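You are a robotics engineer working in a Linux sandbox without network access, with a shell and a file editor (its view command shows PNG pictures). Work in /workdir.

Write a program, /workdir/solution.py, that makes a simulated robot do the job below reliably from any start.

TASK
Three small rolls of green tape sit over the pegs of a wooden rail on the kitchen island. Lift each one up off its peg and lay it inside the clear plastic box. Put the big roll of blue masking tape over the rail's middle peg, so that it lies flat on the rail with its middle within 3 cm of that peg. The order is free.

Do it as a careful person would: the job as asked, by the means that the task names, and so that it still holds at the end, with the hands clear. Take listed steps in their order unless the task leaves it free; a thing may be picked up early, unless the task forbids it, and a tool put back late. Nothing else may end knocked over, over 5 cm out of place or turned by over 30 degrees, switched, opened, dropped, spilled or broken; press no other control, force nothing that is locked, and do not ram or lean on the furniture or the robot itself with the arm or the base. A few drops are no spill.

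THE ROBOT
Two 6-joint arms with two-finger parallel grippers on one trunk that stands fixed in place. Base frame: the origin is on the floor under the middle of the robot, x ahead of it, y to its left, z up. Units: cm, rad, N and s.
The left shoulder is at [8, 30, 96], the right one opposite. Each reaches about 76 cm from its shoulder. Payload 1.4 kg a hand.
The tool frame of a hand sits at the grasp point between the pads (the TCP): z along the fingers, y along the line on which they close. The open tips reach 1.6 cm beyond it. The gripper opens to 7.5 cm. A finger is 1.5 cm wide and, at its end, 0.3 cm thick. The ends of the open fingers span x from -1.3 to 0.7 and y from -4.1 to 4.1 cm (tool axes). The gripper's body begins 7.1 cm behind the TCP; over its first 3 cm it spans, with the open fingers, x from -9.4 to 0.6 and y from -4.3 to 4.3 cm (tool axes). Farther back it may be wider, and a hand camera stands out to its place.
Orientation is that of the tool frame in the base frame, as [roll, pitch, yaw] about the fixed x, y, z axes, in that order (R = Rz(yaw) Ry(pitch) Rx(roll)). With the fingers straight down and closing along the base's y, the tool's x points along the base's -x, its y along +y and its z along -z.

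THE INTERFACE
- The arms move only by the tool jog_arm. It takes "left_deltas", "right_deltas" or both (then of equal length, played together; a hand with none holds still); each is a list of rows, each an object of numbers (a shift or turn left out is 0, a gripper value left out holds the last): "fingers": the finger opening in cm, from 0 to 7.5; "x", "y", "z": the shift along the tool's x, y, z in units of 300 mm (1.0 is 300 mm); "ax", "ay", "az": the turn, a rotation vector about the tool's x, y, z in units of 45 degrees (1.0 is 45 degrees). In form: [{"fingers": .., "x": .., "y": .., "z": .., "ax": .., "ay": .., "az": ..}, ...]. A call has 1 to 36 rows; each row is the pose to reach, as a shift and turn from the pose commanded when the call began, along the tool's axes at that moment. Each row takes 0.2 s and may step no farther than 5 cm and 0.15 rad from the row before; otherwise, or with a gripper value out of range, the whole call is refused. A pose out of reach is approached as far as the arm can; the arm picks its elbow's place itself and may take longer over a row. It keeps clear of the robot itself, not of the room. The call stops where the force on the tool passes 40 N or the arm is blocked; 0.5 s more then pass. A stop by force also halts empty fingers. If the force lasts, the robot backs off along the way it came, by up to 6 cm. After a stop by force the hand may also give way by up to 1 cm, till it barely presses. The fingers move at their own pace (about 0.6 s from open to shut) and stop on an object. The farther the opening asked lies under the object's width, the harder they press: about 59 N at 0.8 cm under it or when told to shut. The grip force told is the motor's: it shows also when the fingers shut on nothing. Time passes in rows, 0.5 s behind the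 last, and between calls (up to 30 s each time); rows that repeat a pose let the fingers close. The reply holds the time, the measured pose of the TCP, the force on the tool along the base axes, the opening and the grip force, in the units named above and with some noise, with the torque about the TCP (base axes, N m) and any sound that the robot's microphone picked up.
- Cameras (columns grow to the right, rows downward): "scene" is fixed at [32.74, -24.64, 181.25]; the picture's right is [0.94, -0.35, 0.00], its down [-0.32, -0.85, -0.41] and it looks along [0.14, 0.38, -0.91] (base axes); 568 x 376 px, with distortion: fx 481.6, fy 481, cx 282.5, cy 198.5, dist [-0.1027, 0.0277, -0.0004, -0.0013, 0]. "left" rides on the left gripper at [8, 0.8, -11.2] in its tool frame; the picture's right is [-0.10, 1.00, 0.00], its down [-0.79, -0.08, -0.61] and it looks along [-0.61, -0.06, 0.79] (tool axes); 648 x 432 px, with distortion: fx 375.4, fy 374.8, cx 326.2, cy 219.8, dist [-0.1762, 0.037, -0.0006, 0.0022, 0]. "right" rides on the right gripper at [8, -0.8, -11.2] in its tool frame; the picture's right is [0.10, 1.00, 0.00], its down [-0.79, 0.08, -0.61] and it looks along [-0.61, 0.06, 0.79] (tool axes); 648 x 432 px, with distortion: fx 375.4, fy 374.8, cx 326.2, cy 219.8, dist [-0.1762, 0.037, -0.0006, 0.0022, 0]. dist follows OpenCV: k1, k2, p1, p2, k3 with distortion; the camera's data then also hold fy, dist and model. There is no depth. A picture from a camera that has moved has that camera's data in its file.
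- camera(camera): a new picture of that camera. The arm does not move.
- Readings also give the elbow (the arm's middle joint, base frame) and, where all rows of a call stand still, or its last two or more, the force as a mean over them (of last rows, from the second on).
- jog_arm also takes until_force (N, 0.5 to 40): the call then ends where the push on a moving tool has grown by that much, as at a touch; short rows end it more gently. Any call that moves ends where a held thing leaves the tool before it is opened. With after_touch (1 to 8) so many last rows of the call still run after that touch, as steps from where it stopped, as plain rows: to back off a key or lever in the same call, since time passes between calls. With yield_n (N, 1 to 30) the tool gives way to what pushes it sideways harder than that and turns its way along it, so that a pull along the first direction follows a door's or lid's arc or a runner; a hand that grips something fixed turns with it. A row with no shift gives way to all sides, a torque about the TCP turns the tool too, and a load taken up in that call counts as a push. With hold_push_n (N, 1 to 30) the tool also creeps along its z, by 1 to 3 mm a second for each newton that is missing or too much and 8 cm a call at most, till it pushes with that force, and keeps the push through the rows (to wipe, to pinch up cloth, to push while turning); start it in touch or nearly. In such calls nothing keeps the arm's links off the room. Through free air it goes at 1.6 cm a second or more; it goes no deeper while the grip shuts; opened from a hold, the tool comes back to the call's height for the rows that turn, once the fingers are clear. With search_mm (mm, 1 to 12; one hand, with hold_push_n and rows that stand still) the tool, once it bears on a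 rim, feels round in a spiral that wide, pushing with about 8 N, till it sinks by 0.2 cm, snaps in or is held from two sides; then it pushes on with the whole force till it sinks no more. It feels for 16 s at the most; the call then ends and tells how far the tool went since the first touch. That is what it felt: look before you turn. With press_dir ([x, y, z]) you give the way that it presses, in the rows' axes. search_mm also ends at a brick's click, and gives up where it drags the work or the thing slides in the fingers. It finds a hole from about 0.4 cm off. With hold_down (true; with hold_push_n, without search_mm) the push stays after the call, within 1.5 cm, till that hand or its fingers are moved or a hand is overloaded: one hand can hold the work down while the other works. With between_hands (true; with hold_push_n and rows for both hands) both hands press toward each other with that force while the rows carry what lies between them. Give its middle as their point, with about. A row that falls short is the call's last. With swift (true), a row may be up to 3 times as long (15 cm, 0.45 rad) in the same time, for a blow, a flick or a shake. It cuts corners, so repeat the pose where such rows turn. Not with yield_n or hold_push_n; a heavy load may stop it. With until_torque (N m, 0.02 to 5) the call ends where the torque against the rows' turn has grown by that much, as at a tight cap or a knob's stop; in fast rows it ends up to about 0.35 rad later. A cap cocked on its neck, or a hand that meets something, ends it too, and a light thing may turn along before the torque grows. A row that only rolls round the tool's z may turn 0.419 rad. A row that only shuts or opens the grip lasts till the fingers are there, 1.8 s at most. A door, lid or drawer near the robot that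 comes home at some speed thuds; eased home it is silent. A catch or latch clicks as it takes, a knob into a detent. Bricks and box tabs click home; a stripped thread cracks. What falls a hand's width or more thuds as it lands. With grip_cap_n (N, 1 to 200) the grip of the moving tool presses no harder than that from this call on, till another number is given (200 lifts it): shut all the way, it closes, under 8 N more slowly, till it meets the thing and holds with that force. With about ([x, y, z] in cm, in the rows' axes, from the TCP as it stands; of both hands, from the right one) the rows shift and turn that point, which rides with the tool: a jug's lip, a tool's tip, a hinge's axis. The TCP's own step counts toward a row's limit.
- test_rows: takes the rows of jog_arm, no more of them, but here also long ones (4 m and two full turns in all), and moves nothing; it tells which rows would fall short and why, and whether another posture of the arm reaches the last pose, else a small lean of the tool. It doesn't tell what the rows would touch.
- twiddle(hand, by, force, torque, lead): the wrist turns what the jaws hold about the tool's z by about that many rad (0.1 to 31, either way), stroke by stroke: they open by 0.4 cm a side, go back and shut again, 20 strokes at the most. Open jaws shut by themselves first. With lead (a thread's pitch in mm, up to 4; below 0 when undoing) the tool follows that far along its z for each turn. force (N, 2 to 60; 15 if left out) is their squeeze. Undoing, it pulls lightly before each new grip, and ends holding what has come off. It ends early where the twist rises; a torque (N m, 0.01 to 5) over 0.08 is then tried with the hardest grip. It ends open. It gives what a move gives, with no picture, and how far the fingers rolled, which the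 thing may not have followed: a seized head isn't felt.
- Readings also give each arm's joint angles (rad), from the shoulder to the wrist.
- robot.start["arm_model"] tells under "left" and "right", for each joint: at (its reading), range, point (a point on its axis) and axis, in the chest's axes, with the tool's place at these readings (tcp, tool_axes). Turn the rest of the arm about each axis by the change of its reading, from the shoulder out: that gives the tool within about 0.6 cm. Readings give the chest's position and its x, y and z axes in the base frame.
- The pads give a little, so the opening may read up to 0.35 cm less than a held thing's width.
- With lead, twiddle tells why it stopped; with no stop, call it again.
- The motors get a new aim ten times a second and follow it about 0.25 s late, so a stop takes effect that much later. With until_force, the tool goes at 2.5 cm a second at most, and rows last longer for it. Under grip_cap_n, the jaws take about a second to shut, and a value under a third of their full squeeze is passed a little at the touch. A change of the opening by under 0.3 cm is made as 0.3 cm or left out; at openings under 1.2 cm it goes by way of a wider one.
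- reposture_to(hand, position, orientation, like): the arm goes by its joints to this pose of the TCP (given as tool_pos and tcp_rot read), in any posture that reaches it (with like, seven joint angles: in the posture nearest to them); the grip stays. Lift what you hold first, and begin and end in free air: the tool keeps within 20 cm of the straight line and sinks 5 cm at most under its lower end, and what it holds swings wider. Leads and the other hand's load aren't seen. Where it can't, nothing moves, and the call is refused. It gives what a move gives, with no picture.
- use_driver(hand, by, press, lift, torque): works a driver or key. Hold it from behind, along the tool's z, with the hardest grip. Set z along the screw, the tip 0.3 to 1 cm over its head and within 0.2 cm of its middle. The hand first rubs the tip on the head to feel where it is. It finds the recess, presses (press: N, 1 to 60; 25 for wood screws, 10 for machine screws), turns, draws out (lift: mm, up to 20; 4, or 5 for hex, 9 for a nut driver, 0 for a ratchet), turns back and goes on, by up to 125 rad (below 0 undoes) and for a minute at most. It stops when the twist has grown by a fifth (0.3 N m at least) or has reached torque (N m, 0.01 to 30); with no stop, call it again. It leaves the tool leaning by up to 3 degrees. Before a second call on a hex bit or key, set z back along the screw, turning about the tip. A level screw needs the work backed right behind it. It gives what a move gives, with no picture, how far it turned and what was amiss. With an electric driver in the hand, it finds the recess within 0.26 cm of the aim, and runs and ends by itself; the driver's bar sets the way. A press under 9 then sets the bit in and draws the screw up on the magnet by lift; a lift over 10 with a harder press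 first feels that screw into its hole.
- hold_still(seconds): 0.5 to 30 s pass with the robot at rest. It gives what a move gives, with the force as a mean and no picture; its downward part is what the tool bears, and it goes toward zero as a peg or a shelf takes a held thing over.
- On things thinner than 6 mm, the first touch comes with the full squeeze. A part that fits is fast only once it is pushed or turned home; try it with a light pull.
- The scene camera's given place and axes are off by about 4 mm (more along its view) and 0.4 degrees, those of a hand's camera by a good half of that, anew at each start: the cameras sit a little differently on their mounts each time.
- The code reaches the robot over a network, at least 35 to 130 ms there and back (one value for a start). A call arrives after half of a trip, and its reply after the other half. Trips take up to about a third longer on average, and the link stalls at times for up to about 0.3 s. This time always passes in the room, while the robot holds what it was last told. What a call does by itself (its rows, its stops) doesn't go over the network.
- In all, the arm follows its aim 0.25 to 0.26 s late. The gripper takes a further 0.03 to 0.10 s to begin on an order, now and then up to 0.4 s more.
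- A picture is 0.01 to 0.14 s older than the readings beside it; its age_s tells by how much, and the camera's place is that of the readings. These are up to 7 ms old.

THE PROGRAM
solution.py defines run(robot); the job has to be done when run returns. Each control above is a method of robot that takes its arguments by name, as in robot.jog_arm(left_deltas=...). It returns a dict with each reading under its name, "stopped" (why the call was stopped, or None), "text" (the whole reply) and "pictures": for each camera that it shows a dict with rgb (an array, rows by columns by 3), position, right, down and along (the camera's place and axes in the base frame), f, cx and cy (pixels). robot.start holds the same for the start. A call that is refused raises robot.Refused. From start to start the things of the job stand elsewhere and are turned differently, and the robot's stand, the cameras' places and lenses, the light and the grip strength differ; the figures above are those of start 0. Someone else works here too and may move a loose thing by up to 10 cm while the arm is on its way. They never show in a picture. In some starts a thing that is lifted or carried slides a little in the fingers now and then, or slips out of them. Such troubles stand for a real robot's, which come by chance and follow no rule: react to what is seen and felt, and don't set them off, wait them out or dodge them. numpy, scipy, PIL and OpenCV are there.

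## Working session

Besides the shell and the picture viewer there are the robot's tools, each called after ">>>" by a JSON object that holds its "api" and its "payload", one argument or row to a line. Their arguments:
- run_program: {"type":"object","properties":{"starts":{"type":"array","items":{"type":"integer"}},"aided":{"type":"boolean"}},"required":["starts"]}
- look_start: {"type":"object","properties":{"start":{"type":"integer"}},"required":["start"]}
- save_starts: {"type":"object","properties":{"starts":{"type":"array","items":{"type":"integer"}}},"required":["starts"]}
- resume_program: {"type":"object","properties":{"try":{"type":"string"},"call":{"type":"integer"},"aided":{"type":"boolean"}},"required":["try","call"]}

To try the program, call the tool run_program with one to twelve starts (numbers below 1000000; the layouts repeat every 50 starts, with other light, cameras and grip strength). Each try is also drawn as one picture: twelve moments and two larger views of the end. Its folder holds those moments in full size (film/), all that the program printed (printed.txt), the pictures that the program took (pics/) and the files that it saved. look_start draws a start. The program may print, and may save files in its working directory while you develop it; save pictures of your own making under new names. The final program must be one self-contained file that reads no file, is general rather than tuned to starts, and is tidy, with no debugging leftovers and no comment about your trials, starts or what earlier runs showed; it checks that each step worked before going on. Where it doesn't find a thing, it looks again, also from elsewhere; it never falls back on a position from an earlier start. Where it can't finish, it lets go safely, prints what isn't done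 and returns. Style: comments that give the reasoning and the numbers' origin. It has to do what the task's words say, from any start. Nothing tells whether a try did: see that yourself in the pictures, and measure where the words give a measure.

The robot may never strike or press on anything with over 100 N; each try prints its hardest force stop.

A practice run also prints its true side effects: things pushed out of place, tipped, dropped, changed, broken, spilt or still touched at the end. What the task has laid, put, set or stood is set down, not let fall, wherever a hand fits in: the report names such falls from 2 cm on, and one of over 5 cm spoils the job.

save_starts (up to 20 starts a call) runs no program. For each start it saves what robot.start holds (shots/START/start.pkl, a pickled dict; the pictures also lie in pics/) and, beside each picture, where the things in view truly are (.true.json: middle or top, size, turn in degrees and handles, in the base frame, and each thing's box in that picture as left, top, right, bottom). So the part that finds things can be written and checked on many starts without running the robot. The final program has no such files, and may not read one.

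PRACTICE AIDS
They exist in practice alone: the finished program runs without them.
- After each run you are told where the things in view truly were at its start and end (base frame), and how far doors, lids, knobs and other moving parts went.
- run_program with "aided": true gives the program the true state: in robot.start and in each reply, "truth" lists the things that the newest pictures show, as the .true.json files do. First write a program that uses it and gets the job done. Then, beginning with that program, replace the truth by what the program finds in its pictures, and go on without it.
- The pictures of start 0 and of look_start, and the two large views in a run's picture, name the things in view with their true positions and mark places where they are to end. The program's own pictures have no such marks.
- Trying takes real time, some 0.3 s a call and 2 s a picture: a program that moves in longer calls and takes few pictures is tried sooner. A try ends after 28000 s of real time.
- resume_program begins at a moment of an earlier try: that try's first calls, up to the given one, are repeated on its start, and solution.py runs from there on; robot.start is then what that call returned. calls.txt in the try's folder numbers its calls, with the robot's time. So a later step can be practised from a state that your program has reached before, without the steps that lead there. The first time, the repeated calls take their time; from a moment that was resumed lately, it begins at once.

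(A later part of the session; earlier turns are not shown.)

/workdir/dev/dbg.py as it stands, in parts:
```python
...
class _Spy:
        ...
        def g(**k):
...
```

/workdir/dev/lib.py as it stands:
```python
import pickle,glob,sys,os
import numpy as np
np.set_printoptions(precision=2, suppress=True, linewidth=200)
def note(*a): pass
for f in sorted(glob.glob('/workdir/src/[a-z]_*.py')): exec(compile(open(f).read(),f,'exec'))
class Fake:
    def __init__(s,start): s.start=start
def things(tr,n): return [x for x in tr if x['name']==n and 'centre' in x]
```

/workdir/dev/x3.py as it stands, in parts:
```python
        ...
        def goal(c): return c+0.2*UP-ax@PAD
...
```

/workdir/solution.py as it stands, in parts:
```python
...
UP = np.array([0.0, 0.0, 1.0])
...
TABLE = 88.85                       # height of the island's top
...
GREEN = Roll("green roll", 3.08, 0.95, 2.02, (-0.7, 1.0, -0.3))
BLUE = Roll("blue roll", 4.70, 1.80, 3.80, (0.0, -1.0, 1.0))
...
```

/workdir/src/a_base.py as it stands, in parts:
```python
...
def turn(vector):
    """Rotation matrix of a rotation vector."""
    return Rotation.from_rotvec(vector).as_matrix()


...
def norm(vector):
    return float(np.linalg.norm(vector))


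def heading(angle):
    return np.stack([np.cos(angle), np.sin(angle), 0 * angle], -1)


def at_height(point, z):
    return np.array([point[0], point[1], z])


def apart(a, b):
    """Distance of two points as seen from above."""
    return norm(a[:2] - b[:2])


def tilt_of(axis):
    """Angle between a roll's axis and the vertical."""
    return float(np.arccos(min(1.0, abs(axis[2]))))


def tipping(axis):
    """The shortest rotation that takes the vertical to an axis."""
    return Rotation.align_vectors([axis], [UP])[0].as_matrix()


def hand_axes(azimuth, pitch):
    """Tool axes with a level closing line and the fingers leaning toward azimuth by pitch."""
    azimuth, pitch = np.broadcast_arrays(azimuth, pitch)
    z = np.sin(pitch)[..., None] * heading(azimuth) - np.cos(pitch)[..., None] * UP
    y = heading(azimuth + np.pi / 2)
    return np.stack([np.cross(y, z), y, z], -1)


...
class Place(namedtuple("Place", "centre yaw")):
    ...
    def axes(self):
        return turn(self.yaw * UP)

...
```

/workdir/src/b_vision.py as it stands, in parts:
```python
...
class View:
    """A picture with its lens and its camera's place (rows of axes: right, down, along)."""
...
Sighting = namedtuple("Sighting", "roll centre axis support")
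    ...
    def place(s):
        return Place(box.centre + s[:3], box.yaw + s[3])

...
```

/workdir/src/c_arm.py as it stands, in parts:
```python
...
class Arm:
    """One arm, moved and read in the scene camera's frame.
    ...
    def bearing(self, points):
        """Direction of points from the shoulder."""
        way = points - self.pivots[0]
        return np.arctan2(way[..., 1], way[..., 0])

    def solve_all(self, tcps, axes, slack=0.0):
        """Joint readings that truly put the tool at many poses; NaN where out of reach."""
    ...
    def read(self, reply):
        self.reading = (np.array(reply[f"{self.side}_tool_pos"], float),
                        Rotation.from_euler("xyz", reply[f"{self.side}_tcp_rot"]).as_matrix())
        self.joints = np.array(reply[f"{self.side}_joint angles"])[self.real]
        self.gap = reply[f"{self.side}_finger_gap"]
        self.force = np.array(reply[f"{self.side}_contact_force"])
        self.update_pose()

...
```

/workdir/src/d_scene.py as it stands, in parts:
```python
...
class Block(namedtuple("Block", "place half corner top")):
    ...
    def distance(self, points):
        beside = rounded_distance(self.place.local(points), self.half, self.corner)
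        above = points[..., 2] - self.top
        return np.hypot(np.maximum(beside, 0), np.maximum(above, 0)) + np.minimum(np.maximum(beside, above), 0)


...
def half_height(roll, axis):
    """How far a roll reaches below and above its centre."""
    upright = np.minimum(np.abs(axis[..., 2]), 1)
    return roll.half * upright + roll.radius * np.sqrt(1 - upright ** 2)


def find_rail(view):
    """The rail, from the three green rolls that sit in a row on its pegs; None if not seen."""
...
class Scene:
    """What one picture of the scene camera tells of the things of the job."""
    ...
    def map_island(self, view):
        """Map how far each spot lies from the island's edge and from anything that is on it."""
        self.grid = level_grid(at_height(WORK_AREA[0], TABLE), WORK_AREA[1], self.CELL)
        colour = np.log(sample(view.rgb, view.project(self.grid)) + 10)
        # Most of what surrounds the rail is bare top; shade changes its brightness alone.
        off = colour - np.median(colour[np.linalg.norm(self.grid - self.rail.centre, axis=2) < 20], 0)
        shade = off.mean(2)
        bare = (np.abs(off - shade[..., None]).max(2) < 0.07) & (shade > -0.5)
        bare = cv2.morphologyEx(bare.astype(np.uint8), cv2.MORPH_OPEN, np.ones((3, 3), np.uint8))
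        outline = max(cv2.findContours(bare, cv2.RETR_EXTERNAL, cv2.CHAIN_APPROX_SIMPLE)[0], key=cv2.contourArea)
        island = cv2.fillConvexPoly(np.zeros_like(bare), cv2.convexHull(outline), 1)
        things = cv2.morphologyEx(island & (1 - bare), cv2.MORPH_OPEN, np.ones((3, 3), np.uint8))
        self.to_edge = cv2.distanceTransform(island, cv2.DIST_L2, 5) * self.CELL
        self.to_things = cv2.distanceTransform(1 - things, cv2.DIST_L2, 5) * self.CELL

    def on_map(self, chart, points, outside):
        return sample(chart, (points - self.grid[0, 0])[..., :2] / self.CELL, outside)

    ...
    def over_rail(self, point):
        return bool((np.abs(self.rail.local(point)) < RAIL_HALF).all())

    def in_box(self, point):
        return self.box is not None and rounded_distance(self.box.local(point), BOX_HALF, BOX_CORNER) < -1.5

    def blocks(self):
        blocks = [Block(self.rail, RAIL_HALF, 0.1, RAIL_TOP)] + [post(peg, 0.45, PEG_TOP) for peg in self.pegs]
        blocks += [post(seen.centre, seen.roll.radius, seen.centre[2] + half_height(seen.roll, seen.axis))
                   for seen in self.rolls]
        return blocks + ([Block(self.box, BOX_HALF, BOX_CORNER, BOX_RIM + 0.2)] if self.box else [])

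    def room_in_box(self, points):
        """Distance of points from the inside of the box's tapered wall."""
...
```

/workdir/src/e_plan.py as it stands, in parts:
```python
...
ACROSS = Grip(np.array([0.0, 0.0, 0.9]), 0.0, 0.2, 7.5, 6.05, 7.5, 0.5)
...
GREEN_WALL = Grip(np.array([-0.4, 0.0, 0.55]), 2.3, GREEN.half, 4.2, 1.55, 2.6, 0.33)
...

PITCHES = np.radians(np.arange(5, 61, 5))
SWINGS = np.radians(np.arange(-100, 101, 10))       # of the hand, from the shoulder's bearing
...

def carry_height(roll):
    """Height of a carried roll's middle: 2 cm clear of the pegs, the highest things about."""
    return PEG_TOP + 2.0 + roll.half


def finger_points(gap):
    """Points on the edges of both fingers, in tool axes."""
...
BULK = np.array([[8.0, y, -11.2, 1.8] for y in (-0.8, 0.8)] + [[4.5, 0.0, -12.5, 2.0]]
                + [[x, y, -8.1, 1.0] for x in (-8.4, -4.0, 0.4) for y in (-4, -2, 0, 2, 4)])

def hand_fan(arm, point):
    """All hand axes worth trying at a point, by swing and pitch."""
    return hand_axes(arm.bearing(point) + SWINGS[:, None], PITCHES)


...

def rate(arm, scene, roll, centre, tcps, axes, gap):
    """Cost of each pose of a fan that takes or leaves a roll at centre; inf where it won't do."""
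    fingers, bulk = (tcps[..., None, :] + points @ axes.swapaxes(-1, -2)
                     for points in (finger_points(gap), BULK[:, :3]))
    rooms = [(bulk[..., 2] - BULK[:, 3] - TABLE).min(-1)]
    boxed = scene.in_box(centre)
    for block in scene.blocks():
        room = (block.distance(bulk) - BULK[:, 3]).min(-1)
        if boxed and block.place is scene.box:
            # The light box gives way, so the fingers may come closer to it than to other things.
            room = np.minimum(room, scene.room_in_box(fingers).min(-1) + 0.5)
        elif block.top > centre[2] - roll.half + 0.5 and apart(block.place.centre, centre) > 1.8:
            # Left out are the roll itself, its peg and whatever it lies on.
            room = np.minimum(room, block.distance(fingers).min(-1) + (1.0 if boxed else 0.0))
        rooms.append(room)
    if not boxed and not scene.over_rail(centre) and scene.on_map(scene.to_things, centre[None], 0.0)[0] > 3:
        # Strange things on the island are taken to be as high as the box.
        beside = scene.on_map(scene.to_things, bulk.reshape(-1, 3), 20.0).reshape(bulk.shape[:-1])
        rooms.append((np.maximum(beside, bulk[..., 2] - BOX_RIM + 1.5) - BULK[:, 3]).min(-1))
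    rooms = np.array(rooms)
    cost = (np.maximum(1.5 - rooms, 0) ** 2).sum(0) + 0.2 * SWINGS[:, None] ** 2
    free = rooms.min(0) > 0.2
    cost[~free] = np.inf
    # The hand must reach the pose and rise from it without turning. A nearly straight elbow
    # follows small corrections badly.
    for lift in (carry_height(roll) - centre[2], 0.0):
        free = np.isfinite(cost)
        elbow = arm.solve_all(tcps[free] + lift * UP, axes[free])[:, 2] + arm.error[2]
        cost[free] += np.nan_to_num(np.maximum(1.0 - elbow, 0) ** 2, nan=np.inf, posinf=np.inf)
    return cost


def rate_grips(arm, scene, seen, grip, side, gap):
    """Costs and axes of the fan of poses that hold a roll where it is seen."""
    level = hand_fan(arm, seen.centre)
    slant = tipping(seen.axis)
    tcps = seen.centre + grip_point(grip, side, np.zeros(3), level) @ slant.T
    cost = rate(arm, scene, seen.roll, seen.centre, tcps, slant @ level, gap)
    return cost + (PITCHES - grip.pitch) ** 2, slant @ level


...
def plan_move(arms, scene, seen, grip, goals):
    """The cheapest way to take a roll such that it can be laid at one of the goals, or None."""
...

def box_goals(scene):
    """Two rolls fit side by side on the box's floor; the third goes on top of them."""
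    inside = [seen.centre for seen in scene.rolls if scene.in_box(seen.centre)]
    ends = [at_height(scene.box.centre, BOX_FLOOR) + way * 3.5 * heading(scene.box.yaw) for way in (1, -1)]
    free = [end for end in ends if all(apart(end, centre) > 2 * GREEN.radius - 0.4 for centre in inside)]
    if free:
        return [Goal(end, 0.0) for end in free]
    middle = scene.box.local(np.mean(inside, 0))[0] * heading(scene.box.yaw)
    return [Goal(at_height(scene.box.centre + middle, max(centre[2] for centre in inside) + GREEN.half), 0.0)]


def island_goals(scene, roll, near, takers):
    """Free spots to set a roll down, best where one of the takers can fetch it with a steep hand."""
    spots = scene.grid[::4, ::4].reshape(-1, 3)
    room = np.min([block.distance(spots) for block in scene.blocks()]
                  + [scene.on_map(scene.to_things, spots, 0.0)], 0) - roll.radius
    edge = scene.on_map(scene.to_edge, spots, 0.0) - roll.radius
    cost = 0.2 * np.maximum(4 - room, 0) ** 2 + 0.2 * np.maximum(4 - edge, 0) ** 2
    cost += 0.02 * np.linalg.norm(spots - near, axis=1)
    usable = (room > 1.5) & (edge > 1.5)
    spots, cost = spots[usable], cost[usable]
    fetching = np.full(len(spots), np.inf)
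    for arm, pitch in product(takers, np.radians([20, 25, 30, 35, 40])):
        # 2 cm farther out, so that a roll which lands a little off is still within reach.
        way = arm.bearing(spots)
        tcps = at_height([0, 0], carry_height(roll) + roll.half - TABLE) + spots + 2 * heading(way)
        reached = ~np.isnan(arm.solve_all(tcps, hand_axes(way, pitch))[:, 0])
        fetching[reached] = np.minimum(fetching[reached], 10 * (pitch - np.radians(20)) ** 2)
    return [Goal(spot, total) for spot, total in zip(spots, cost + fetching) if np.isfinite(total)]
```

View /workdir/out/m.png

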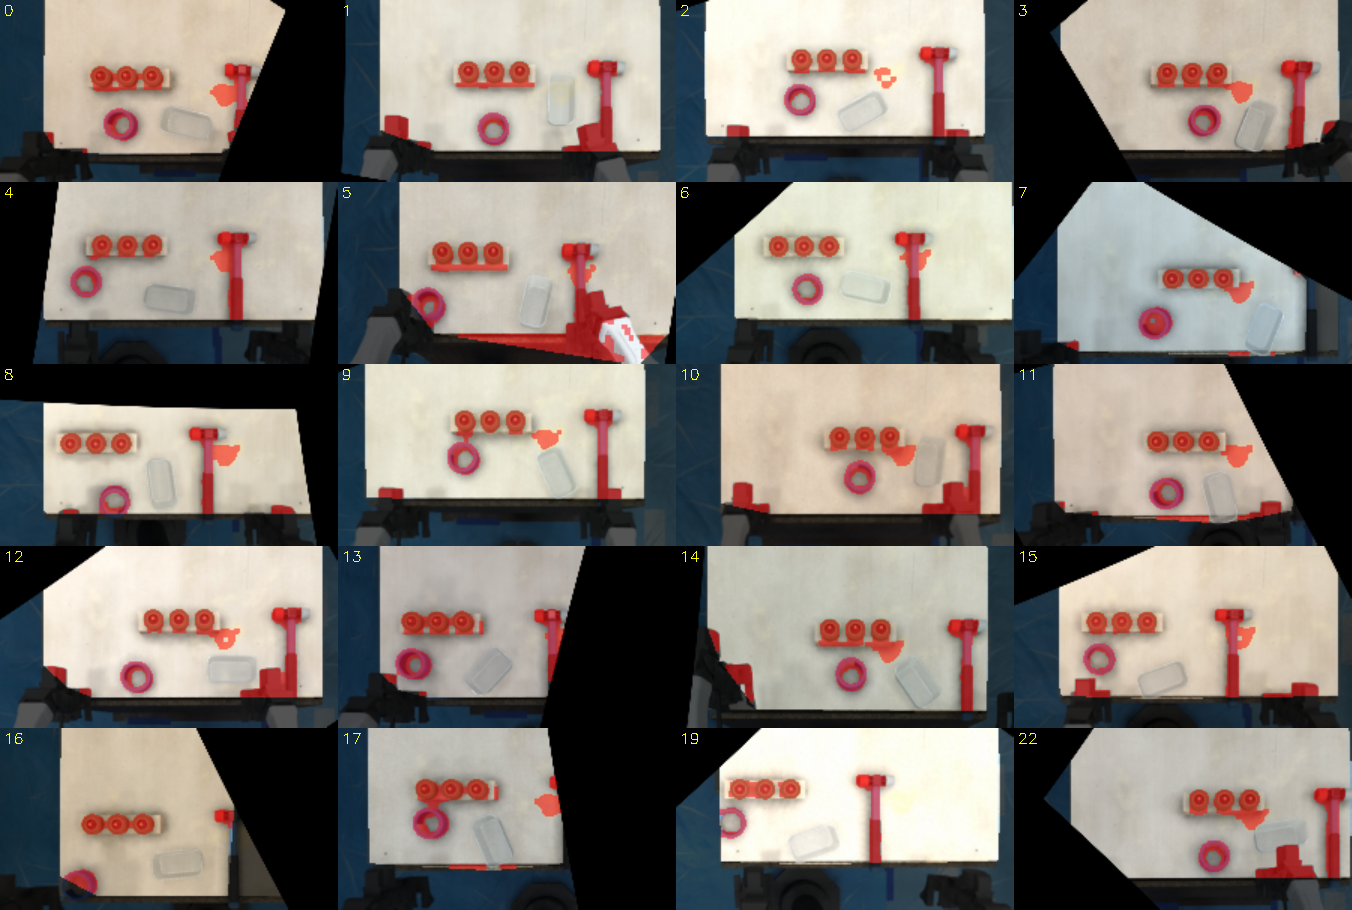

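```bash
cd /workdir; sed -i 's/max(2) < 0.07) & (shade/max(2) < 0.13) \& (shade/' src/d_scene.py
cat > dev/t_plan.py <<'EOF'
exec(open('/workdir/dev/lib.py').read())
import time
def desc(p,seen):
    z=p.axes[:,2]; return '%s%+d th%.0f sw%.0f c%.1f'%(p.arm.side[0],p.side or 0,np.degrees(np.arccos(-z[2])),np.degrees(np.arctan2(z[1],z[0])-p.arm.bearing(seen)),p.cost)
for i in range(int(sys.argv[1]),50,int(sys.argv[2])):
    t0=time.time()
    st=pickle.load(open(f'shots/{i}/start.pkl','rb')); v=View(st['pictures']['scene']); sc=Scene(v,find_rail(v)); A=[Arm(Fake(st),h) for h in('left','right')]
    o=[]
    def pop(s): sc.rolls=[x for x in sc.rolls if x is not s]
    for k in range(3):
        bg=box_goals(sc)
        tk=[a for a in A if any(np.isfinite(rate_grips(a,sc,Sighting(GREEN,g.point+.95*UP,UP,1),GREEN_WALL,s,2.6)[0]).any() for g in bg for s in(1,-1))]
        P=[(plan_move(A,sc,s,ACROSS,island_goals(sc,GREEN,s.centre,tk)),s) for s in sc.rolls if s.roll is GREEN and sc.over_rail(s.centre)][:3]
        P=[x for x in P if x[0]]
        if not P: o.append('NO PEG PLAN'); break
        p,s=min(P,key=lambda x:x[0].cost); pop(s); t=Sighting(GREEN,p.goal.point+.95*UP,UP,1); sc.rolls.append(t)
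        q=plan_move(A,sc,t,GREEN_WALL,bg)
        if not q: o.append('NO BOX PLAN'); break
        pop(t); sc.rolls.append(Sighting(GREEN,q.goal.point+.95*UP,UP,1)); o.append('%s%.1f>%s%.1f'%(p.arm.side[0],p.cost,q.arm.side[0],q.cost))
    b=[s for s in sc.rolls if s.roll is BLUE][0]
    p=plan_move(A,sc,b,BLUE_WALL,[Goal(sc.rail.centre,0)])
    print(i,*o,'|',desc(p,b.centre) if p else 'NO RING PLAN','%.0fs'%(time.time()-t0),flush=True)
EOF
export OMP_NUM_THREADS=1 OPENBLAS_NUM_THREADS=1; (python3 dev/t_plan.py 0 2 > out/p0.txt 2>&1 & python3 dev/t_plan.py 1 2 > out/p1.txt 2>&1; wait); sort -n out/p0.txt out/p1.txt
```

```text
0 l0.5>l0.8 l0.6>l1.6 l0.8>l0.2 | l-1 th40 sw-0 c0.3 11s
1 l1.3>r0.6 l1.3>r2.1 r1.1>r0.6 | l-1 th45 sw0 c0.6 15s
2 l0.9>l1.6 NO PEG PLAN | l+1 th50 sw0 c1.1 6s
3 l1.3>r0.2 l1.7>r0.6 r0.6>r0.2 | r+1 th45 sw-0 c0.6 7s
4 l0.9>l0.4 l0.9>l0.8 l1.0>l0.1 | l-1 th45 sw-0 c0.6 6s
5 l0.5>l1.3 l1.0>r0.6 l0.6>l0.4 | l+1 th40 sw-0 c0.4 9s
6 NO PEG PLAN | l-1 th45 sw-0 c0.9 5s
7 r0.3>r0.2 r0.3>r0.5 l0.4>r0.1 | r+1 th35 sw0 c0.2 10s
8 l0.6>l0.5 l0.6>l1.0 l0.5>l0.1 | l+1 th40 sw-0 c0.3 8s
9 l1.7>r0.6 l2.3>r2.1 r1.8>r0.3 | l-1 th50 sw0 c1.2 8s
10 r0.9>r0.6 NO PEG PLAN | r-1 th45 sw-0 c0.6 4s
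11 l0.6>l1.9 r0.9>r0.7 r1.1>r0.2 | r+1 th45 sw0 c0.8 14s
12 l0.8>r0.0 r1.0>r0.4 r0.7>r0.0 | r+1 th45 sw0 c0.6 9s
13 l0.6>l0.5 l0.5>l2.0 l0.5>l0.2 | l+1 th40 sw-0 c0.3 6s
14 r0.6>r0.2 r0.8>r0.6 l0.4>r0.5 | r+1 th40 sw-0 c0.4 8s
15 l1.2>r0.5 l1.0>r0.7 l0.8>r0.1 | l+1 th40 sw0 c0.3 6s
16 l0.3>l0.4 l0.3>l0.8 l0.3>l0.1 | l-1 th30 sw-0 c0.1 5s
17 l0.9>l0.5 l1.0>l0.9 l1.1>l0.1 | l-1 th45 sw-0 c0.6 8s
18 r3.4>r0.3 r3.2>r0.6 l0.9>l0.9 | l-1 th50 sw-0 c0.8 11s
19 l1.4>l0.2 l1.1>l0.5 l0.8>l0.0 | l-1 th45 sw-0 c0.6 5s
20 l0.6>l0.9 l1.4>r0.3 l1.0>l0.3 | l-1 th45 sw0 c0.4 13s
21 l0.7>l0.1 l0.6>l0.5 l0.7>l0.1 | l-1 th40 sw-0 c0.4 7s
22 r1.3>r0.1 r1.2>r0.5 r1.0>r0.1 | r-1 th40 sw-0 c0.4 7s
23 l1.5>l0.3 l1.3>l1.0 l1.0>l0.2 | l+1 th35 sw0 c0.3 8s
24 l0.6>l0.5 l0.8>l0.9 l1.0>l0.1 | l-1 th45 sw0 c0.5 16s
25 r1.5>r0.1 l1.6>r0.6 r0.8>r0.4 | r+1 th45 sw-0 c0.4 16s
26 r1.3>r0.0 l1.9>r0.8 r0.7>r0.4 | r+1 th45 sw0 c0.5 14s
27 l1.1>l0.5 l1.2>l0.9 l1.4>l0.2 | l-1 th45 sw0 c0.4 10s
28 l0.4>l0.1 l0.3>l0.5 l0.3>l0.0 | l+1 th30 sw-0 c0.1 6s
29 r1.8>r0.0 r1.7>r0.3 l0.5>l0.7 | l-1 th45 sw0 c0.6 16s
30 l0.4>r0.5 l0.7>r0.4 l0.4>r0.2 | l-1 th35 sw0 c0.2 6s
31 l1.2>l0.7 l2.5>r2.4 l0.6>l0.2 | l+1 th45 sw-0 c0.5 11s
32 l0.4>l2.4 l1.0>r0.7 l0.8>l0.3 | l-1 th35 sw0 c0.3 11s
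33 l0.6>l0.1 l0.6>l0.4 l0.6>l0.0 | l+1 th40 sw0 c0.3 5s
34 l1.4>r0.2 r1.8>r0.6 r1.4>r0.2 | r+1 th45 sw-0 c0.6 7s
35 l0.9>r0.4 l1.2>r0.8 r0.8>r0.2 | l-1 th50 sw-0 c0.9 14s
36 l0.3>l0.7 r0.5>r0.3 l0.5>l0.2 | l-1 th40 sw0 c0.3 11s
37 r0.8>r0.5 r0.6>r1.1 r0.6>r0.2 | r+1 th40 sw0 c0.4 14s
38 l0.3>r0.5 l0.5>r0.4 l0.5>r0.2 | l-1 th40 sw0 c0.3 10s
39 r1.7>r0.1 r1.8>r0.4 l0.4>r0.8 | l-1 th45 sw-0 c0.6 15s
40 l0.6>r0.7 l0.6>r1.0 l0.7>r0.2 | l-1 th45 sw-0 c0.4 12s
41 l0.4>l0.3 l0.6>l0.7 l0.7>l0.1 | l-1 th40 sw-0 c0.3 8s
42 l1.3>l0.0 l1.1>l0.4 l0.6>l0.0 | l+1 th45 sw-0 c0.5 6s
43 l1.3>l1.0 l1.1>l1.5 l0.8>l0.2 | l+1 th45 sw0 c0.6 5s
44 l1.2>l0.7 l1.3>l1.1 l1.3>l0.1 | l+1 th40 sw0 c0.3 12s
45 r1.2>r0.2 r1.6>r0.6 l1.2>r0.9 | r+1 th50 sw-0 c0.9 11s
46 l1.2>l0.5 l1.0>l0.8 l0.8>l0.1 | l+1 th45 sw0 c0.5 5s
47 r1.7>r0.2 r5.1>r0.6 l0.6>l0.7 | l+1 th50 sw-0 c0.9 15s
48 l0.5>l0.3 l0.5>l0.6 l0.5>l0.2 | l-1 th30 sw0 c0.1 6s
49 l1.3>r0.1 r1.3>r0.3 l1.1>r0.1 | l-1 th45 sw0 c0.7 11s
```

```bash
cd /workdir; python3 - <<'EOF'
s=open('src/e_plan.py').read()
a=s.index("PITCHES = "); b=s.index("def carry_height")
s=s[:a]+'''PITCHES = np.radians(np.arange(5, 61, 5))           # of the hand against the roll's axis
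SWINGS = np.radians(np.arange(-100, 101, 10))       # about that axis, from the shoulder's bearing
LEANS = np.radians([-20, -10, 0, 10, 20])           # of hand and roll together, away from the shoulder

# A hold: the tool's place and axes in the roll's frame (origin in its middle, z along its axis).
Hold = namedtuple("Hold", "tcp axes")
Goal = namedtuple("Goal", "point cost")             # point: under the middle of the roll
# frame: the axes of the roll's frame where it is taken or laid.
Plan = namedtuple("Plan", "cost arm hold frame goal")


'''+s[b:]
a=s.index("def hand_fan"); b=s.index("def box_goals")
s=s[:a]+'''def rate(arm, scene, roll, centre, tcps, axes, gap):
    """Cost of tool poses that take or leave a roll at centre; inf where they won't do."""
    shape = tcps.shape[:-1]
    tcps, axes = tcps.reshape(-1, 3), axes.reshape(-1, 3, 3)
    cost = np.zeros(len(tcps))
    # The hand must reach the pose and rise from it without turning. A nearly straight elbow
    # follows small corrections badly.
    for lift in (carry_height(roll) - centre[2], 0.0):
        fit = np.isfinite(cost)
        elbow = arm.solve_all(tcps[fit] + lift * UP, axes[fit])[:, 2] + arm.error[2]
        cost[fit] += np.where(np.isnan(elbow), np.inf, np.maximum(1.0 - elbow, 0) ** 2)
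    fit = np.isfinite(cost)
    if fit.any():
        rooms = hand_room(scene, roll, centre, tcps[fit], axes[fit], gap)
        cost[fit] += np.where(rooms.min(0) > 0.2, (np.maximum(1.5 - rooms, 0) ** 2).sum(0), np.inf)
    return cost.reshape(shape)


def hand_room(scene, roll, centre, tcps, axes, gap):
    """For each obstacle and each pose, the least distance between the hand and that obstacle."""
    fingers, bulk = (tcps[:, None] + points @ axes.swapaxes(1, 2) for points in (finger_points(gap), BULK[:, :3]))
    rooms = [(bulk[..., 2] - BULK[:, 3] - TABLE).min(1)]
    boxed = scene.in_box(centre)
    for block in scene.blocks():
        room = (block.distance(bulk) - BULK[:, 3]).min(1)
        # The fingers needn't keep off the roll itself, its peg or whatever it lies on.
        in_the_way = block.top > centre[2] - roll.half + 0.5 and apart(block.place.centre, centre) > 1.8
        if boxed and block.place is scene.box:
            # The light box and the rolls in it give way, so the fingers may come closer to them.
            room = np.minimum(room, scene.room_in_box(fingers).min(1) + 0.5)
        elif in_the_way and block.distance(centre) < 12:
            room = np.minimum(room, block.distance(fingers).min(1) + (1.0 if boxed else 0.0))
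        rooms.append(room)
    if not boxed and scene.on_map(scene.to_things, centre[None], 0.0)[0] > roll.radius:
        # On a bare spot, mind the things that aren't of the job too; the mallet is 4 cm high.
        beside = scene.on_map(scene.to_things, bulk, 20.0)
        rooms.append((np.maximum(beside, bulk[..., 2] - TABLE - 4) - BULK[:, 3]).min(1))
    return np.array(rooms)


def holds_of(grip, side):
    """The holds of a grip, one for each pitch; side tells which wall lies between the fingers."""
    axes = hand_axes(0.0, PITCHES)
    return Hold(np.array([0.0, side * grip.out, grip.up]) - axes @ grip.pad, axes)


def rate_frames(arm, scene, roll, centres, frames, holds, gap):
    """Best cost of each hold over frames (by lean and swing), and the frames that give it."""
    tcps = centres[:, None, None] + holds.tcp @ frames.swapaxes(-1, -2)
    cost = rate(arm, scene, roll, centres[len(centres) // 2], tcps, frames[:, :, None] @ holds.axes, gap)
    # A roll that is let go with its edge down still drops by the rest of the way.
    drop = centres[:, 2] - centres[:, 2].min()
    cost = (cost + 0.2 * SWINGS[:, None] ** 2 + 1.2 * drop[:, None, None] ** 2).reshape(-1, len(holds.tcp))
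    return cost.min(0), frames.reshape(-1, 3, 3)[cost.argmin(0)]


def rate_taking(arm, scene, seen, holds, gap):
    frames = tipping(seen.axis) @ turn(np.outer(arm.bearing(seen.centre) + SWINGS, UP))
    return rate_frames(arm, scene, seen.roll, seen.centre[None], frames[None], holds, gap)


def rate_laying(arm, scene, roll, goal, holds, gap):
    bearing = arm.bearing(goal.point)
    leans = turn(np.outer(LEANS, heading(bearing - np.pi / 2)))
    frames = leans[:, None] @ turn(np.outer(bearing + SWINGS, UP))
    centres = goal.point + np.outer(half_height(roll, leans[:, :, 2]), UP)
    cost, frames = rate_frames(arm, scene, roll, centres, frames, holds, gap)
    return cost + goal.cost, frames


def cheapest(goals):
    return sorted(goals, key=lambda goal: goal.cost)[:30]


def plan_taking(arms, scene, seen, grip, goals):
    """The cheapest way to take a roll such that it can be laid at one of the goals, or None."""
    best = Plan(np.inf, None, None, None, None)
    for arm, side in product(arms, (1, -1) if grip.out else (1,)):
        holds = holds_of(grip, side)
        taking, frames = rate_taking(arm, scene, seen, holds, grip.opening)
        taking += (PITCHES - grip.pitch) ** 2
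        for goal in cheapest(goals):
            worth = np.flatnonzero(taking + goal.cost < best.cost)
            if not len(worth):
                break
            some = Hold(holds.tcp[worth], holds.axes[worth])
            total = taking[worth] + rate_laying(arm, scene, seen.roll, goal, some, grip.release)[0]
            if total.min() < best.cost:
                i = worth[total.argmin()]
                best = Plan(total.min(), arm, Hold(holds.tcp[i], holds.axes[i]), frames[i], goal)
    return best if best.arm else None


def plan_laying(arm, scene, roll, hold, gap, goals):
    """The cheapest way to lay a roll that is in the hand at one of the goals, or None."""
    best = Plan(np.inf, None, None, None, None)
    for goal in cheapest(goals):
        if goal.cost < best.cost:
            cost, frames = rate_laying(arm, scene, roll, goal, Hold(hold.tcp[None], hold.axes[None]), gap)
            if cost[0] < best.cost:
                best = Plan(cost[0], arm, hold, frames[0], goal)
    return best if best.arm else None


'''+s[b:]
a=s.index("    if free:"); b=s.index("def island_goals")
s=s[:a]+'''    stacks = [at_height(centre, centre[2] + GREEN.half) for centre in inside]
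    if len(inside) > 1:
        stacks = [at_height(np.mean(inside, 0), max(stack[2] for stack in stacks))]
    places = [(end, 0.0) for end in free] + [(stack, 4.0 if free else 0.0) for stack in stacks]
    # Where the hand can't get all the way down, the roll is let go a little higher.
    return [Goal(point + drop * UP, cost + 2 * drop ** 2) for point, cost in places for drop in (0, 1, 2, 3)]


'''+s[b:]
s=s.replace('''def island_goals(''','''def box_reachers(arms, scene):
    """The arms that can lay a roll in the box nearly as well as the better one."""
    costs = [min(rate_laying(arm, scene, GREEN, goal, holds_of(GREEN_WALL, side), GREEN_WALL.release)[0].min()
                 for goal in cheapest(box_goals(scene))[:4] for side in (1, -1)) for arm in arms]
    return [arm for arm, cost in zip(arms, costs) if cost <= min(costs) + 0.7]


def island_goals(''')
open('src/e_plan.py','w').write(s)
s=open('dev/t_plan.py').read()
a=s.index("def desc"); b=s.index("for i in range")
s=s[:a]+'''def lay(p,sc,roll,grip):
    q=plan_laying(p.arm,sc,roll,p.hold,grip.release,[p.goal])
    return '%s%d/%d'%(p.arm.side[0],round(np.degrees(np.arccos(-p.hold.axes[2,2]))),round(np.degrees(tilt_of(q.frame[:,2]))))
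'''+s[b:]
s=s.replace("plan_move","plan_taking").replace("tk=[a for a in A if any(np.isfinite(rate_grips(a,sc,Sighting(GREEN,g.point+.95*UP,UP,1),GREEN_WALL,s,2.6)[0]).any() for g in bg for s in(1,-1))]","tk=box_reachers(A,sc)")
s=s.replace("[:3]\n","[:3]\n").replace("for s in sc.rolls if s.roll is GREEN and sc.over_rail(s.centre)][:3]","for s in [s for s in sc.rolls if s.roll is GREEN and sc.over_rail(s.centre)][:1]]")
s=s.replace("pop(t); sc.rolls.append(Sighting(GREEN,q.goal.point+.95*UP,UP,1)); o.append('%s%.1f>%s%.1f'%(p.arm.side[0],p.cost,q.arm.side[0],q.cost))","o.append('%s%.1f>%s,%.1f%s'%(p.arm.side[0],p.cost,lay(q,sc,GREEN,GREEN_WALL),q.cost,'!%d'%q.goal.cost if q.goal.cost else '')); pop(t); sc.rolls.append(Sighting(GREEN,at_height(q.goal.point,90.15),UP,1))")
s=s.replace("desc(p,b.centre) if p","'%.1f'%p.cost if p")
s=s.replace("print(i,*o","if i in (2,6,10) or '!' in ''.join(o) or 'NO' in ''.join(o) or not p or i%10==1: print(i,*o")
open('dev/t_plan.py','w').write(s)
EOF
export OMP_NUM_THREADS=1 OPENBLAS_NUM_THREADS=1; (python3 dev/t_plan.py 0 2 > out/p0.txt 2>&1 & python3 dev/t_plan.py 1 2 > out/p1.txt 2>&1; wait); sort -n out/p0.txt out/p1.txt
```

```text
1 l2.0>r30/0,0.6 l1.2>r15/10,0.9 r1.2>r30/0,0.2 | 0.3 10s
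2 NO PEG PLAN | 1.1 3s
6 NO PEG PLAN | 0.6 4s
10 r1.3>r30/0,0.5 l1.0>r10/10,0.7 r0.5>r30/0,0.2 | 0.3 10s
11 r0.8>r25/0,0.3 l2.7>r15/10,0.8 r1.1>l40/0,0.2 | 0.5 11s
18 r3.4>r30/0,0.4 NO PEG PLAN | 0.8 7s
21 l1.3>l25/0,0.1 l0.9>l25/0,0.5 l0.5>l30/0,0.0 | 0.2 9s
29 NO PEG PLAN | 0.4 5s
31 l1.3>l25/10,0.6 l1.1>l15/10,0.8 l0.5>l30/0,0.2 | 0.3 9s
41 l0.4>l25/0,0.2 l1.3>l30/0,0.6 l0.4>l30/0,0.0 | 0.2 10s
```

```bash
cd /workdir; cat > dev/t_p2.py <<'EOF'
exec(open('/workdir/dev/lib.py').read())
for i in (2,6,18,29):
    st=pickle.load(open(f'shots/{i}/start.pkl','rb')); v=View(st['pictures']['scene']); sc=Scene(v,find_rail(v)); A=[Arm(Fake(st),h) for h in('left','right')]
    print(i,'rail',sc.rail.centre[:2],'box',sc.box.centre[:2],np.degrees(sc.box.yaw))
    for a in A:
        print(' ',a.side,'box',np.array([min(rate_laying(a,sc,GREEN,g,holds_of(GREEN_WALL,s),2.6)[0].min() for s in(1,-1)) for g in cheapest(box_goals(sc))[:4]]),
          'pegs',np.array([rate_taking(a,sc,s,holds_of(ACROSS,1),7.5)[0].min() for s in sc.rolls[:3]]))
        G=cheapest(island_goals(sc,GREEN,sc.rail.centre,[a])); print('    spots',len(G),*['%.0f,%.0f:%.1f'%(*g.point[:2],g.cost) for g in G[::4]])
EOF
python3 dev/t_p2.py
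```

```text
2 rail [66.91  5.63] box [50.18 -5.52] 118.2156974296517
  left box [1.56 1.11 3.22 2.59] pegs [1.13  inf 0.06]
    spots 30 50,26:0.5 54,30:0.6 54,36:0.7 52,32:0.8 52,34:0.9 56,34:0.9 56,26:1.0 60,26:1.1
  right box [0.1  0.09 2.   2.  ] pegs [inf inf inf]
    spots 30 52,-22:0.6 50,-20:0.8 54,-40:1.0 50,-24:1.2 56,-18:1.2 56,-24:1.4 60,-18:1.7 52,-38:1.8
6 rail [66.43 13.66] box [53.3  -5.85] 77.3998632305734
  left box [2.48 1.81 3.14 2.64] pegs [0.06 1.28  inf]
    spots 30 52,24:0.4 52,28:0.4 52,30:0.4 56,24:0.6 48,26:0.7 48,22:1.1 52,22:1.2 48,32:1.4
  right box [0.54 0.66 2.16 2.28] pegs [inf inf inf]
    spots 30 52,-32:1.0 54,-32:1.0 52,-38:1.1 54,-38:1.1 50,-44:1.2 56,-32:1.2 48,-36:1.3 52,-48:1.3
18 rail [63.5   1.42] box [ 49.41 -10.82] 95.76996948884509
  left box [2.17 1.51 3.5  2.86] pegs [ inf 0.02 0.93]
    spots 30 52,22:0.5 54,22:0.5 54,20:0.6 56,22:0.7 56,28:0.9 48,26:1.1 60,26:1.2 50,20:1.3
  right box [0.06 0.02 2.   2.01] pegs [1.02  inf 1.08]
    spots 14 58,-24:1.3 60,-22:1.7 58,-26:1.8 58,-28:2.4
29 rail [62.01  2.21] box [ 45.89 -14.09] 106.63634936969657
  left box [1.91 1.73 3.59 2.83] pegs [0.02 0.57 2.64]
    spots 30 50,20:0.4 50,22:0.5 48,22:0.5 54,22:0.5 54,26:0.6 54,30:0.7 54,32:0.7 56,26:0.8
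  right box [0. 0. 2. 2.] pegs [ inf 0.86 0.27]
    spots 30 56,-26:0.9 46,-44:1.0 58,-24:1.2 58,-20:1.3 56,-42:1.4 58,-26:1.5 46,-46:1.5 54,-28:1.6
```

```bash
cd /workdir; python3 - <<'EOF'
s=open('src/e_plan.py').read()
a=s.index("def cheapest"); b=s.index("def plan_taking")
s=s[:a]+'''def reaches(arm, roll, points, pitch):
    """Whether an arm can hold a roll at carrying height over each point, pointing straight out."""
    tcps = points * [1, 1, 0] + (carry_height(roll) + roll.half) * UP
    return ~np.isnan(arm.solve_all(tcps, hand_axes(arm.bearing(points), pitch))[:, 0])


def cheapest(arm, roll, goals):
    """The goals worth rating for an arm; it reaches farthest with the hand well forward."""
    points = np.array([goal.point for goal in goals]).reshape(-1, 3)
    near = reaches(arm, roll, points, np.radians(55)) | reaches(arm, roll, points, np.radians(30))
    return sorted((goal for goal, fit in zip(goals, near) if fit), key=lambda goal: goal.cost)[:30]


'''+s[b:]
s=s.replace("for goal in cheapest(goals):\n            worth","for goal in cheapest(arm, seen.roll, goals):\n            worth").replace("cheapest(goals)","cheapest(arm, roll, goals)")
a=s.index("def box_reachers")
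s=s[:a]+'''def island_goals(scene, roll, near):
    """Free spots to set a roll down; the more room and the nearer to a point, the cheaper."""
    spots = scene.grid[::4, ::4].reshape(-1, 3)
    room = np.min([block.distance(spots + UP) for block in scene.blocks()]
                  + [scene.on_map(scene.to_things, spots, 0.0)], 0) - roll.radius
    edge = scene.on_map(scene.to_edge, spots, 0.0) - roll.radius
    cost = 0.2 * np.maximum(3.5 - room, 0) ** 2 + 0.2 * np.maximum(4 - edge, 0) ** 2
    cost += 0.02 * np.linalg.norm(spots - near, axis=1)
    return [Goal(spot, total) for spot, total, fit in zip(spots, cost, (room > 1.5) & (edge > 1.5)) if fit]


def staging_goals(arms, scene, near):
    """Free spots for a green roll, each with the cost of bringing it from there into the box."""
    goals = island_goals(scene, GREEN, near)
    spots = np.array([goal.point for goal in goals]).reshape(-1, 3)
    onward = np.full(len(goals), np.inf)
    for arm in arms:
        boxing = np.min([np.full(len(PITCHES), np.inf)]
                        + [rate_laying(arm, scene, GREEN, goal, holds_of(GREEN_WALL, side), GREEN_WALL.release)[0]
                           for goal in cheapest(arm, GREEN, box_goals(scene))[:4] for side in (1, -1)], 0)
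        # 1.5 cm farther out, so that a roll which lands a little off is still within reach.
        farther = spots + 1.5 * heading(arm.bearing(spots))
        for pitch, cost in zip(PITCHES, boxing + (PITCHES - GREEN_WALL.pitch) ** 2):
            if np.isfinite(cost):
                onward = np.where(reaches(arm, GREEN, farther, pitch), np.minimum(onward, cost), onward)
    return [Goal(goal.point, goal.cost + cost) for goal, cost in zip(goals, onward) if np.isfinite(cost)]


'''
open('src/e_plan.py','w').write(s)
s=open('dev/t_plan.py').read()
s=s.replace("        tk=box_reachers(A,sc)\n","").replace("island_goals(sc,GREEN,s.centre,tk)","staging_goals(A,sc,s.centre)").replace("or i%10==1","or max(float(x.split(',')[1]) for x in o)>1.2 or max(float(x[1:4]) for x in o)>3")
open('dev/t_plan.py','w').write(s)
EOF
export OMP_NUM_THREADS=1 OPENBLAS_NUM_THREADS=1; (python3 dev/t_plan.py 0 2 > out/p0.txt 2>&1 & python3 dev/t_plan.py 1 2 > out/p1.txt 2>&1; wait); sort -n out/p0.txt out/p1.txt
```

```text
0 l2.0>l35/0,0.7 l1.7>l25/10,1.3 l0.6>l35/0,0.1 | 0.2 13s
2 l3.4>l35/10,1.2 NO PEG PLAN | NO RING PLAN 7s
6 l2.6>l35/10,1.9 l3.5>l25/20,2.7 NO PEG PLAN | 0.4 11s
9 r2.2>r30/0,0.6 l2.8>r25/10,1.1 l1.3>r35/0,0.2 | NO RING PLAN 10s
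10 r1.8>r30/0,0.5 l1.7>r15/10,0.8 r0.6>r30/0,0.2 | 0.3 8s
11 r1.1>r25/0,0.5 l2.3>l30/10,1.8 l1.2>l40/0,0.2 | 0.5 12s
17 l4.0>l30/0,0.4 l1.8>l20/10,0.8 l0.9>l30/0,0.1 | 0.4 11s
18 r2.8>r40/10,0.7 l2.2>l40/10,1.7 l1.5>l45/0,0.4 | 0.8 13s
29 l1.8>r45/10,0.8 l2.4>r45/10,1.5 r1.2>r40/0,0.2 | 0.4 14s
39 l1.2>r40/10,0.7 l2.4>r45/10,1.8 r1.2>r25/0,0.0 | 0.3 11s
45 l1.3>r25/0,0.1 r3.2>r30/0,0.6 r0.9>r35/0,0.1 | NO RING PLAN 11s
47 l3.0>r40/10,1.2 l2.7>r45/10,2.0 r1.0>r30/0,0.1 | 1.1 12s
```

```bash
cd /workdir; cat > dev/t_p2.py <<'EOF'
exec(open('/workdir/dev/lib.py').read())
P=np.radians(np.arange(45,76,2.5))
print(np.degrees(P))
for i in (2,6,9,45,18,29):
    st=pickle.load(open(f'shots/{i}/start.pkl','rb')); v=View(st['pictures']['scene']); sc=Scene(v,find_rail(v)); A=[Arm(Fake(st),h) for h in('left','right')]
    for s in sc.rolls[:3]:
        if min(rate_taking(a,sc,s,holds_of(ACROSS,1),7.5)[0].min() for a in A)<1.5: continue
        for a in A:
            ax=hand_axes(a.bearing(s.centre),P); t=s.centre+.2*UP-ax@ACROSS.pad
            e=[a.solve_all(t+l*UP,ax,.05)[:,2] for l in(0,4.5)]
            if np.isnan(e[0]).all(): continue
            print(i,s.centre[:2],a.side,'\n  elbow',e[0],'\n  lift ',e[1],'\n  room ',hand_room(sc,GREEN,s.centre,t,ax,7.5).min(0))
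EOF
python3 dev/t_p2.py
```

```text
[45.  47.5 50.  52.5 55.  57.5 60.  62.5 65.  67.5 70.  72.5 75. ]
2 [66.94 -2.37] left 
  elbow [ nan  nan  nan  nan 0.37 0.65 0.8  0.91 1.01 1.09 1.16 1.22 1.28] 
  lift  [ nan  nan  nan  nan  nan  nan 0.53 0.72 0.86 0.96 1.05 1.12 1.19] 
  room  [ 0.27  0.24  0.22  0.13  0.04 -0.06 -0.16 -0.18 -0.19 -0.28 -0.4  -0.89 -1.5 ]
2 [66.94 -2.37] right 
  elbow [ nan  nan 0.35 0.65 0.81 0.93 1.03 1.12 1.2  1.26 1.33 1.38 1.43] 
  lift  [ nan  nan  nan  nan 0.51 0.72 0.86 0.98 1.07 1.15 1.23 1.29 1.35] 
  room  [-0.05 -0.67 -1.3  -1.93 -2.56 -3.2  -3.83 -4.46 -4.42 -4.31 -4.17 -4.01 -4.03]
6 [66.43  5.69] left 
  elbow [ nan 0.56 0.76 0.9  1.01 1.1  1.19 1.26 1.33 1.39 1.45 1.5  1.54] 
  lift  [ nan  nan  nan 0.64 0.81 0.94 1.04 1.14 1.22 1.29 1.35 1.41 1.47] 
  room  [ 0.16  0.14  0.12  0.11 -0.11 -0.75 -1.38 -2.01 -2.64 -3.26 -3.88 -4.49 -4.98]
6 [66.43  5.69] right 
  elbow [ nan  nan  nan  nan  nan  nan 0.61 0.77 0.88 0.98 1.05 1.12 1.18] 
  lift  [ nan  nan  nan  nan  nan  nan  nan 0.49 0.69 0.83 0.93 1.02 1.09] 
  room  [-0.05 -0.67 -1.3  -1.93 -2.56 -3.2  -3.83 -4.46 -5.09 -5.71 -5.74 -5.62 -5.49]
45 [66.55 -5.03] left 
  elbow [ nan  nan  nan  nan  nan 0.38 0.65 0.79 0.9  1.   1.07 1.14 1.2 ] 
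  lift  [ nan  nan  nan  nan  nan  nan  nan 0.54 0.72 0.85 0.95 1.03 1.11] 
  room  [ 0.24  0.21  0.19  0.13 -0.11 -0.75 -1.38 -2.01 -2.64 -3.26 -3.54 -3.43 -3.29]
45 [66.55 -5.03] right 
  elbow [ nan 0.47 0.7  0.85 0.97 1.07 1.16 1.24 1.3  1.37 1.42 1.47 1.52] 
  lift  [ nan  nan  nan 0.58 0.77 0.9  1.01 1.11 1.19 1.26 1.33 1.39 1.44] 
  room  [ 0.14  0.11  0.1   0.09  0.04 -0.06 -0.16 -0.19 -0.19 -0.28 -0.38 -0.89 -1.5 ]
```

```bash
cd /workdir; python3 - <<'EOF'
s=open('src/e_plan.py').read()
s=s.replace("np.arange(5, 61, 5))           #","np.arange(5, 66, 5))           #")
s=s.replace("near = reaches(arm, roll, points, np.radians(55)) | reaches(arm, roll, points, np.radians(30))","near = reaches(arm, roll, points, np.radians(70)) | reaches(arm, roll, points, np.radians(30))")
s=s.replace("[:30]","[:40]")
s=s.replace('''def plan_laying(''','''def hardship(arms, scene, seen, grip):
    """How hard a roll is to take at all."""
    return min(rate_taking(arm, scene, seen, holds_of(grip, 1), grip.opening)[0].min() for arm in arms)


def plan_laying(''')
open('src/e_plan.py','w').write(s)
s=open('dev/t_plan.py').read()
s=s.replace("[s for s in sc.rolls if s.roll is GREEN and sc.over_rail(s.centre)][:1]]","sorted([s for s in sc.rolls if s.roll is GREEN and sc.over_rail(s.centre)],key=lambda s:hardship(A,sc,s,ACROSS))[:1]]")
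open('dev/t_plan.py','w').write(s)
EOF
export OMP_NUM_THREADS=1 OPENBLAS_NUM_THREADS=1; (python3 dev/t_plan.py 0 2 > out/p0.txt 2>&1 & python3 dev/t_plan.py 1 2 > out/p1.txt 2>&1; wait); sort -n out/p0.txt out/p1.txt
```

```text
0 l1.1>l35/0,0.7 l1.8>l25/10,1.3 l0.8>l35/0,0.1 | 0.2 12s
2 l2.1>l35/10,1.2 l3.2>l20/20,1.6 r2.8>r30/0,0.0 | 1.1 14s
6 l2.6>l35/10,1.9 l3.5>l25/20,2.7 l3.2>l40/0,0.3 | 0.4 13s
10 l1.5>r30/0,0.5 l1.9>r15/10,0.8 r0.6>r30/0,0.2 | 0.3 8s
11 l1.8>l35/10,1.4 r1.5>r10/0,0.6 l1.2>l40/0,0.2 | 0.5 14s
18 l2.2>l40/10,1.7 r2.8>r30/0,0.5 l1.9>l45/0,0.4 | 0.8 14s
29 l1.8>r45/10,0.8 l2.4>r45/10,1.5 r1.2>r40/0,0.2 | 0.4 14s
39 l1.2>r40/10,0.7 l2.4>r45/10,1.8 r1.2>r25/0,0.0 | 0.3 13s
47 l1.7>r40/10,1.2 l3.3>r45/10,2.0 r1.0>r30/0,0.1 | 0.9 14s
```

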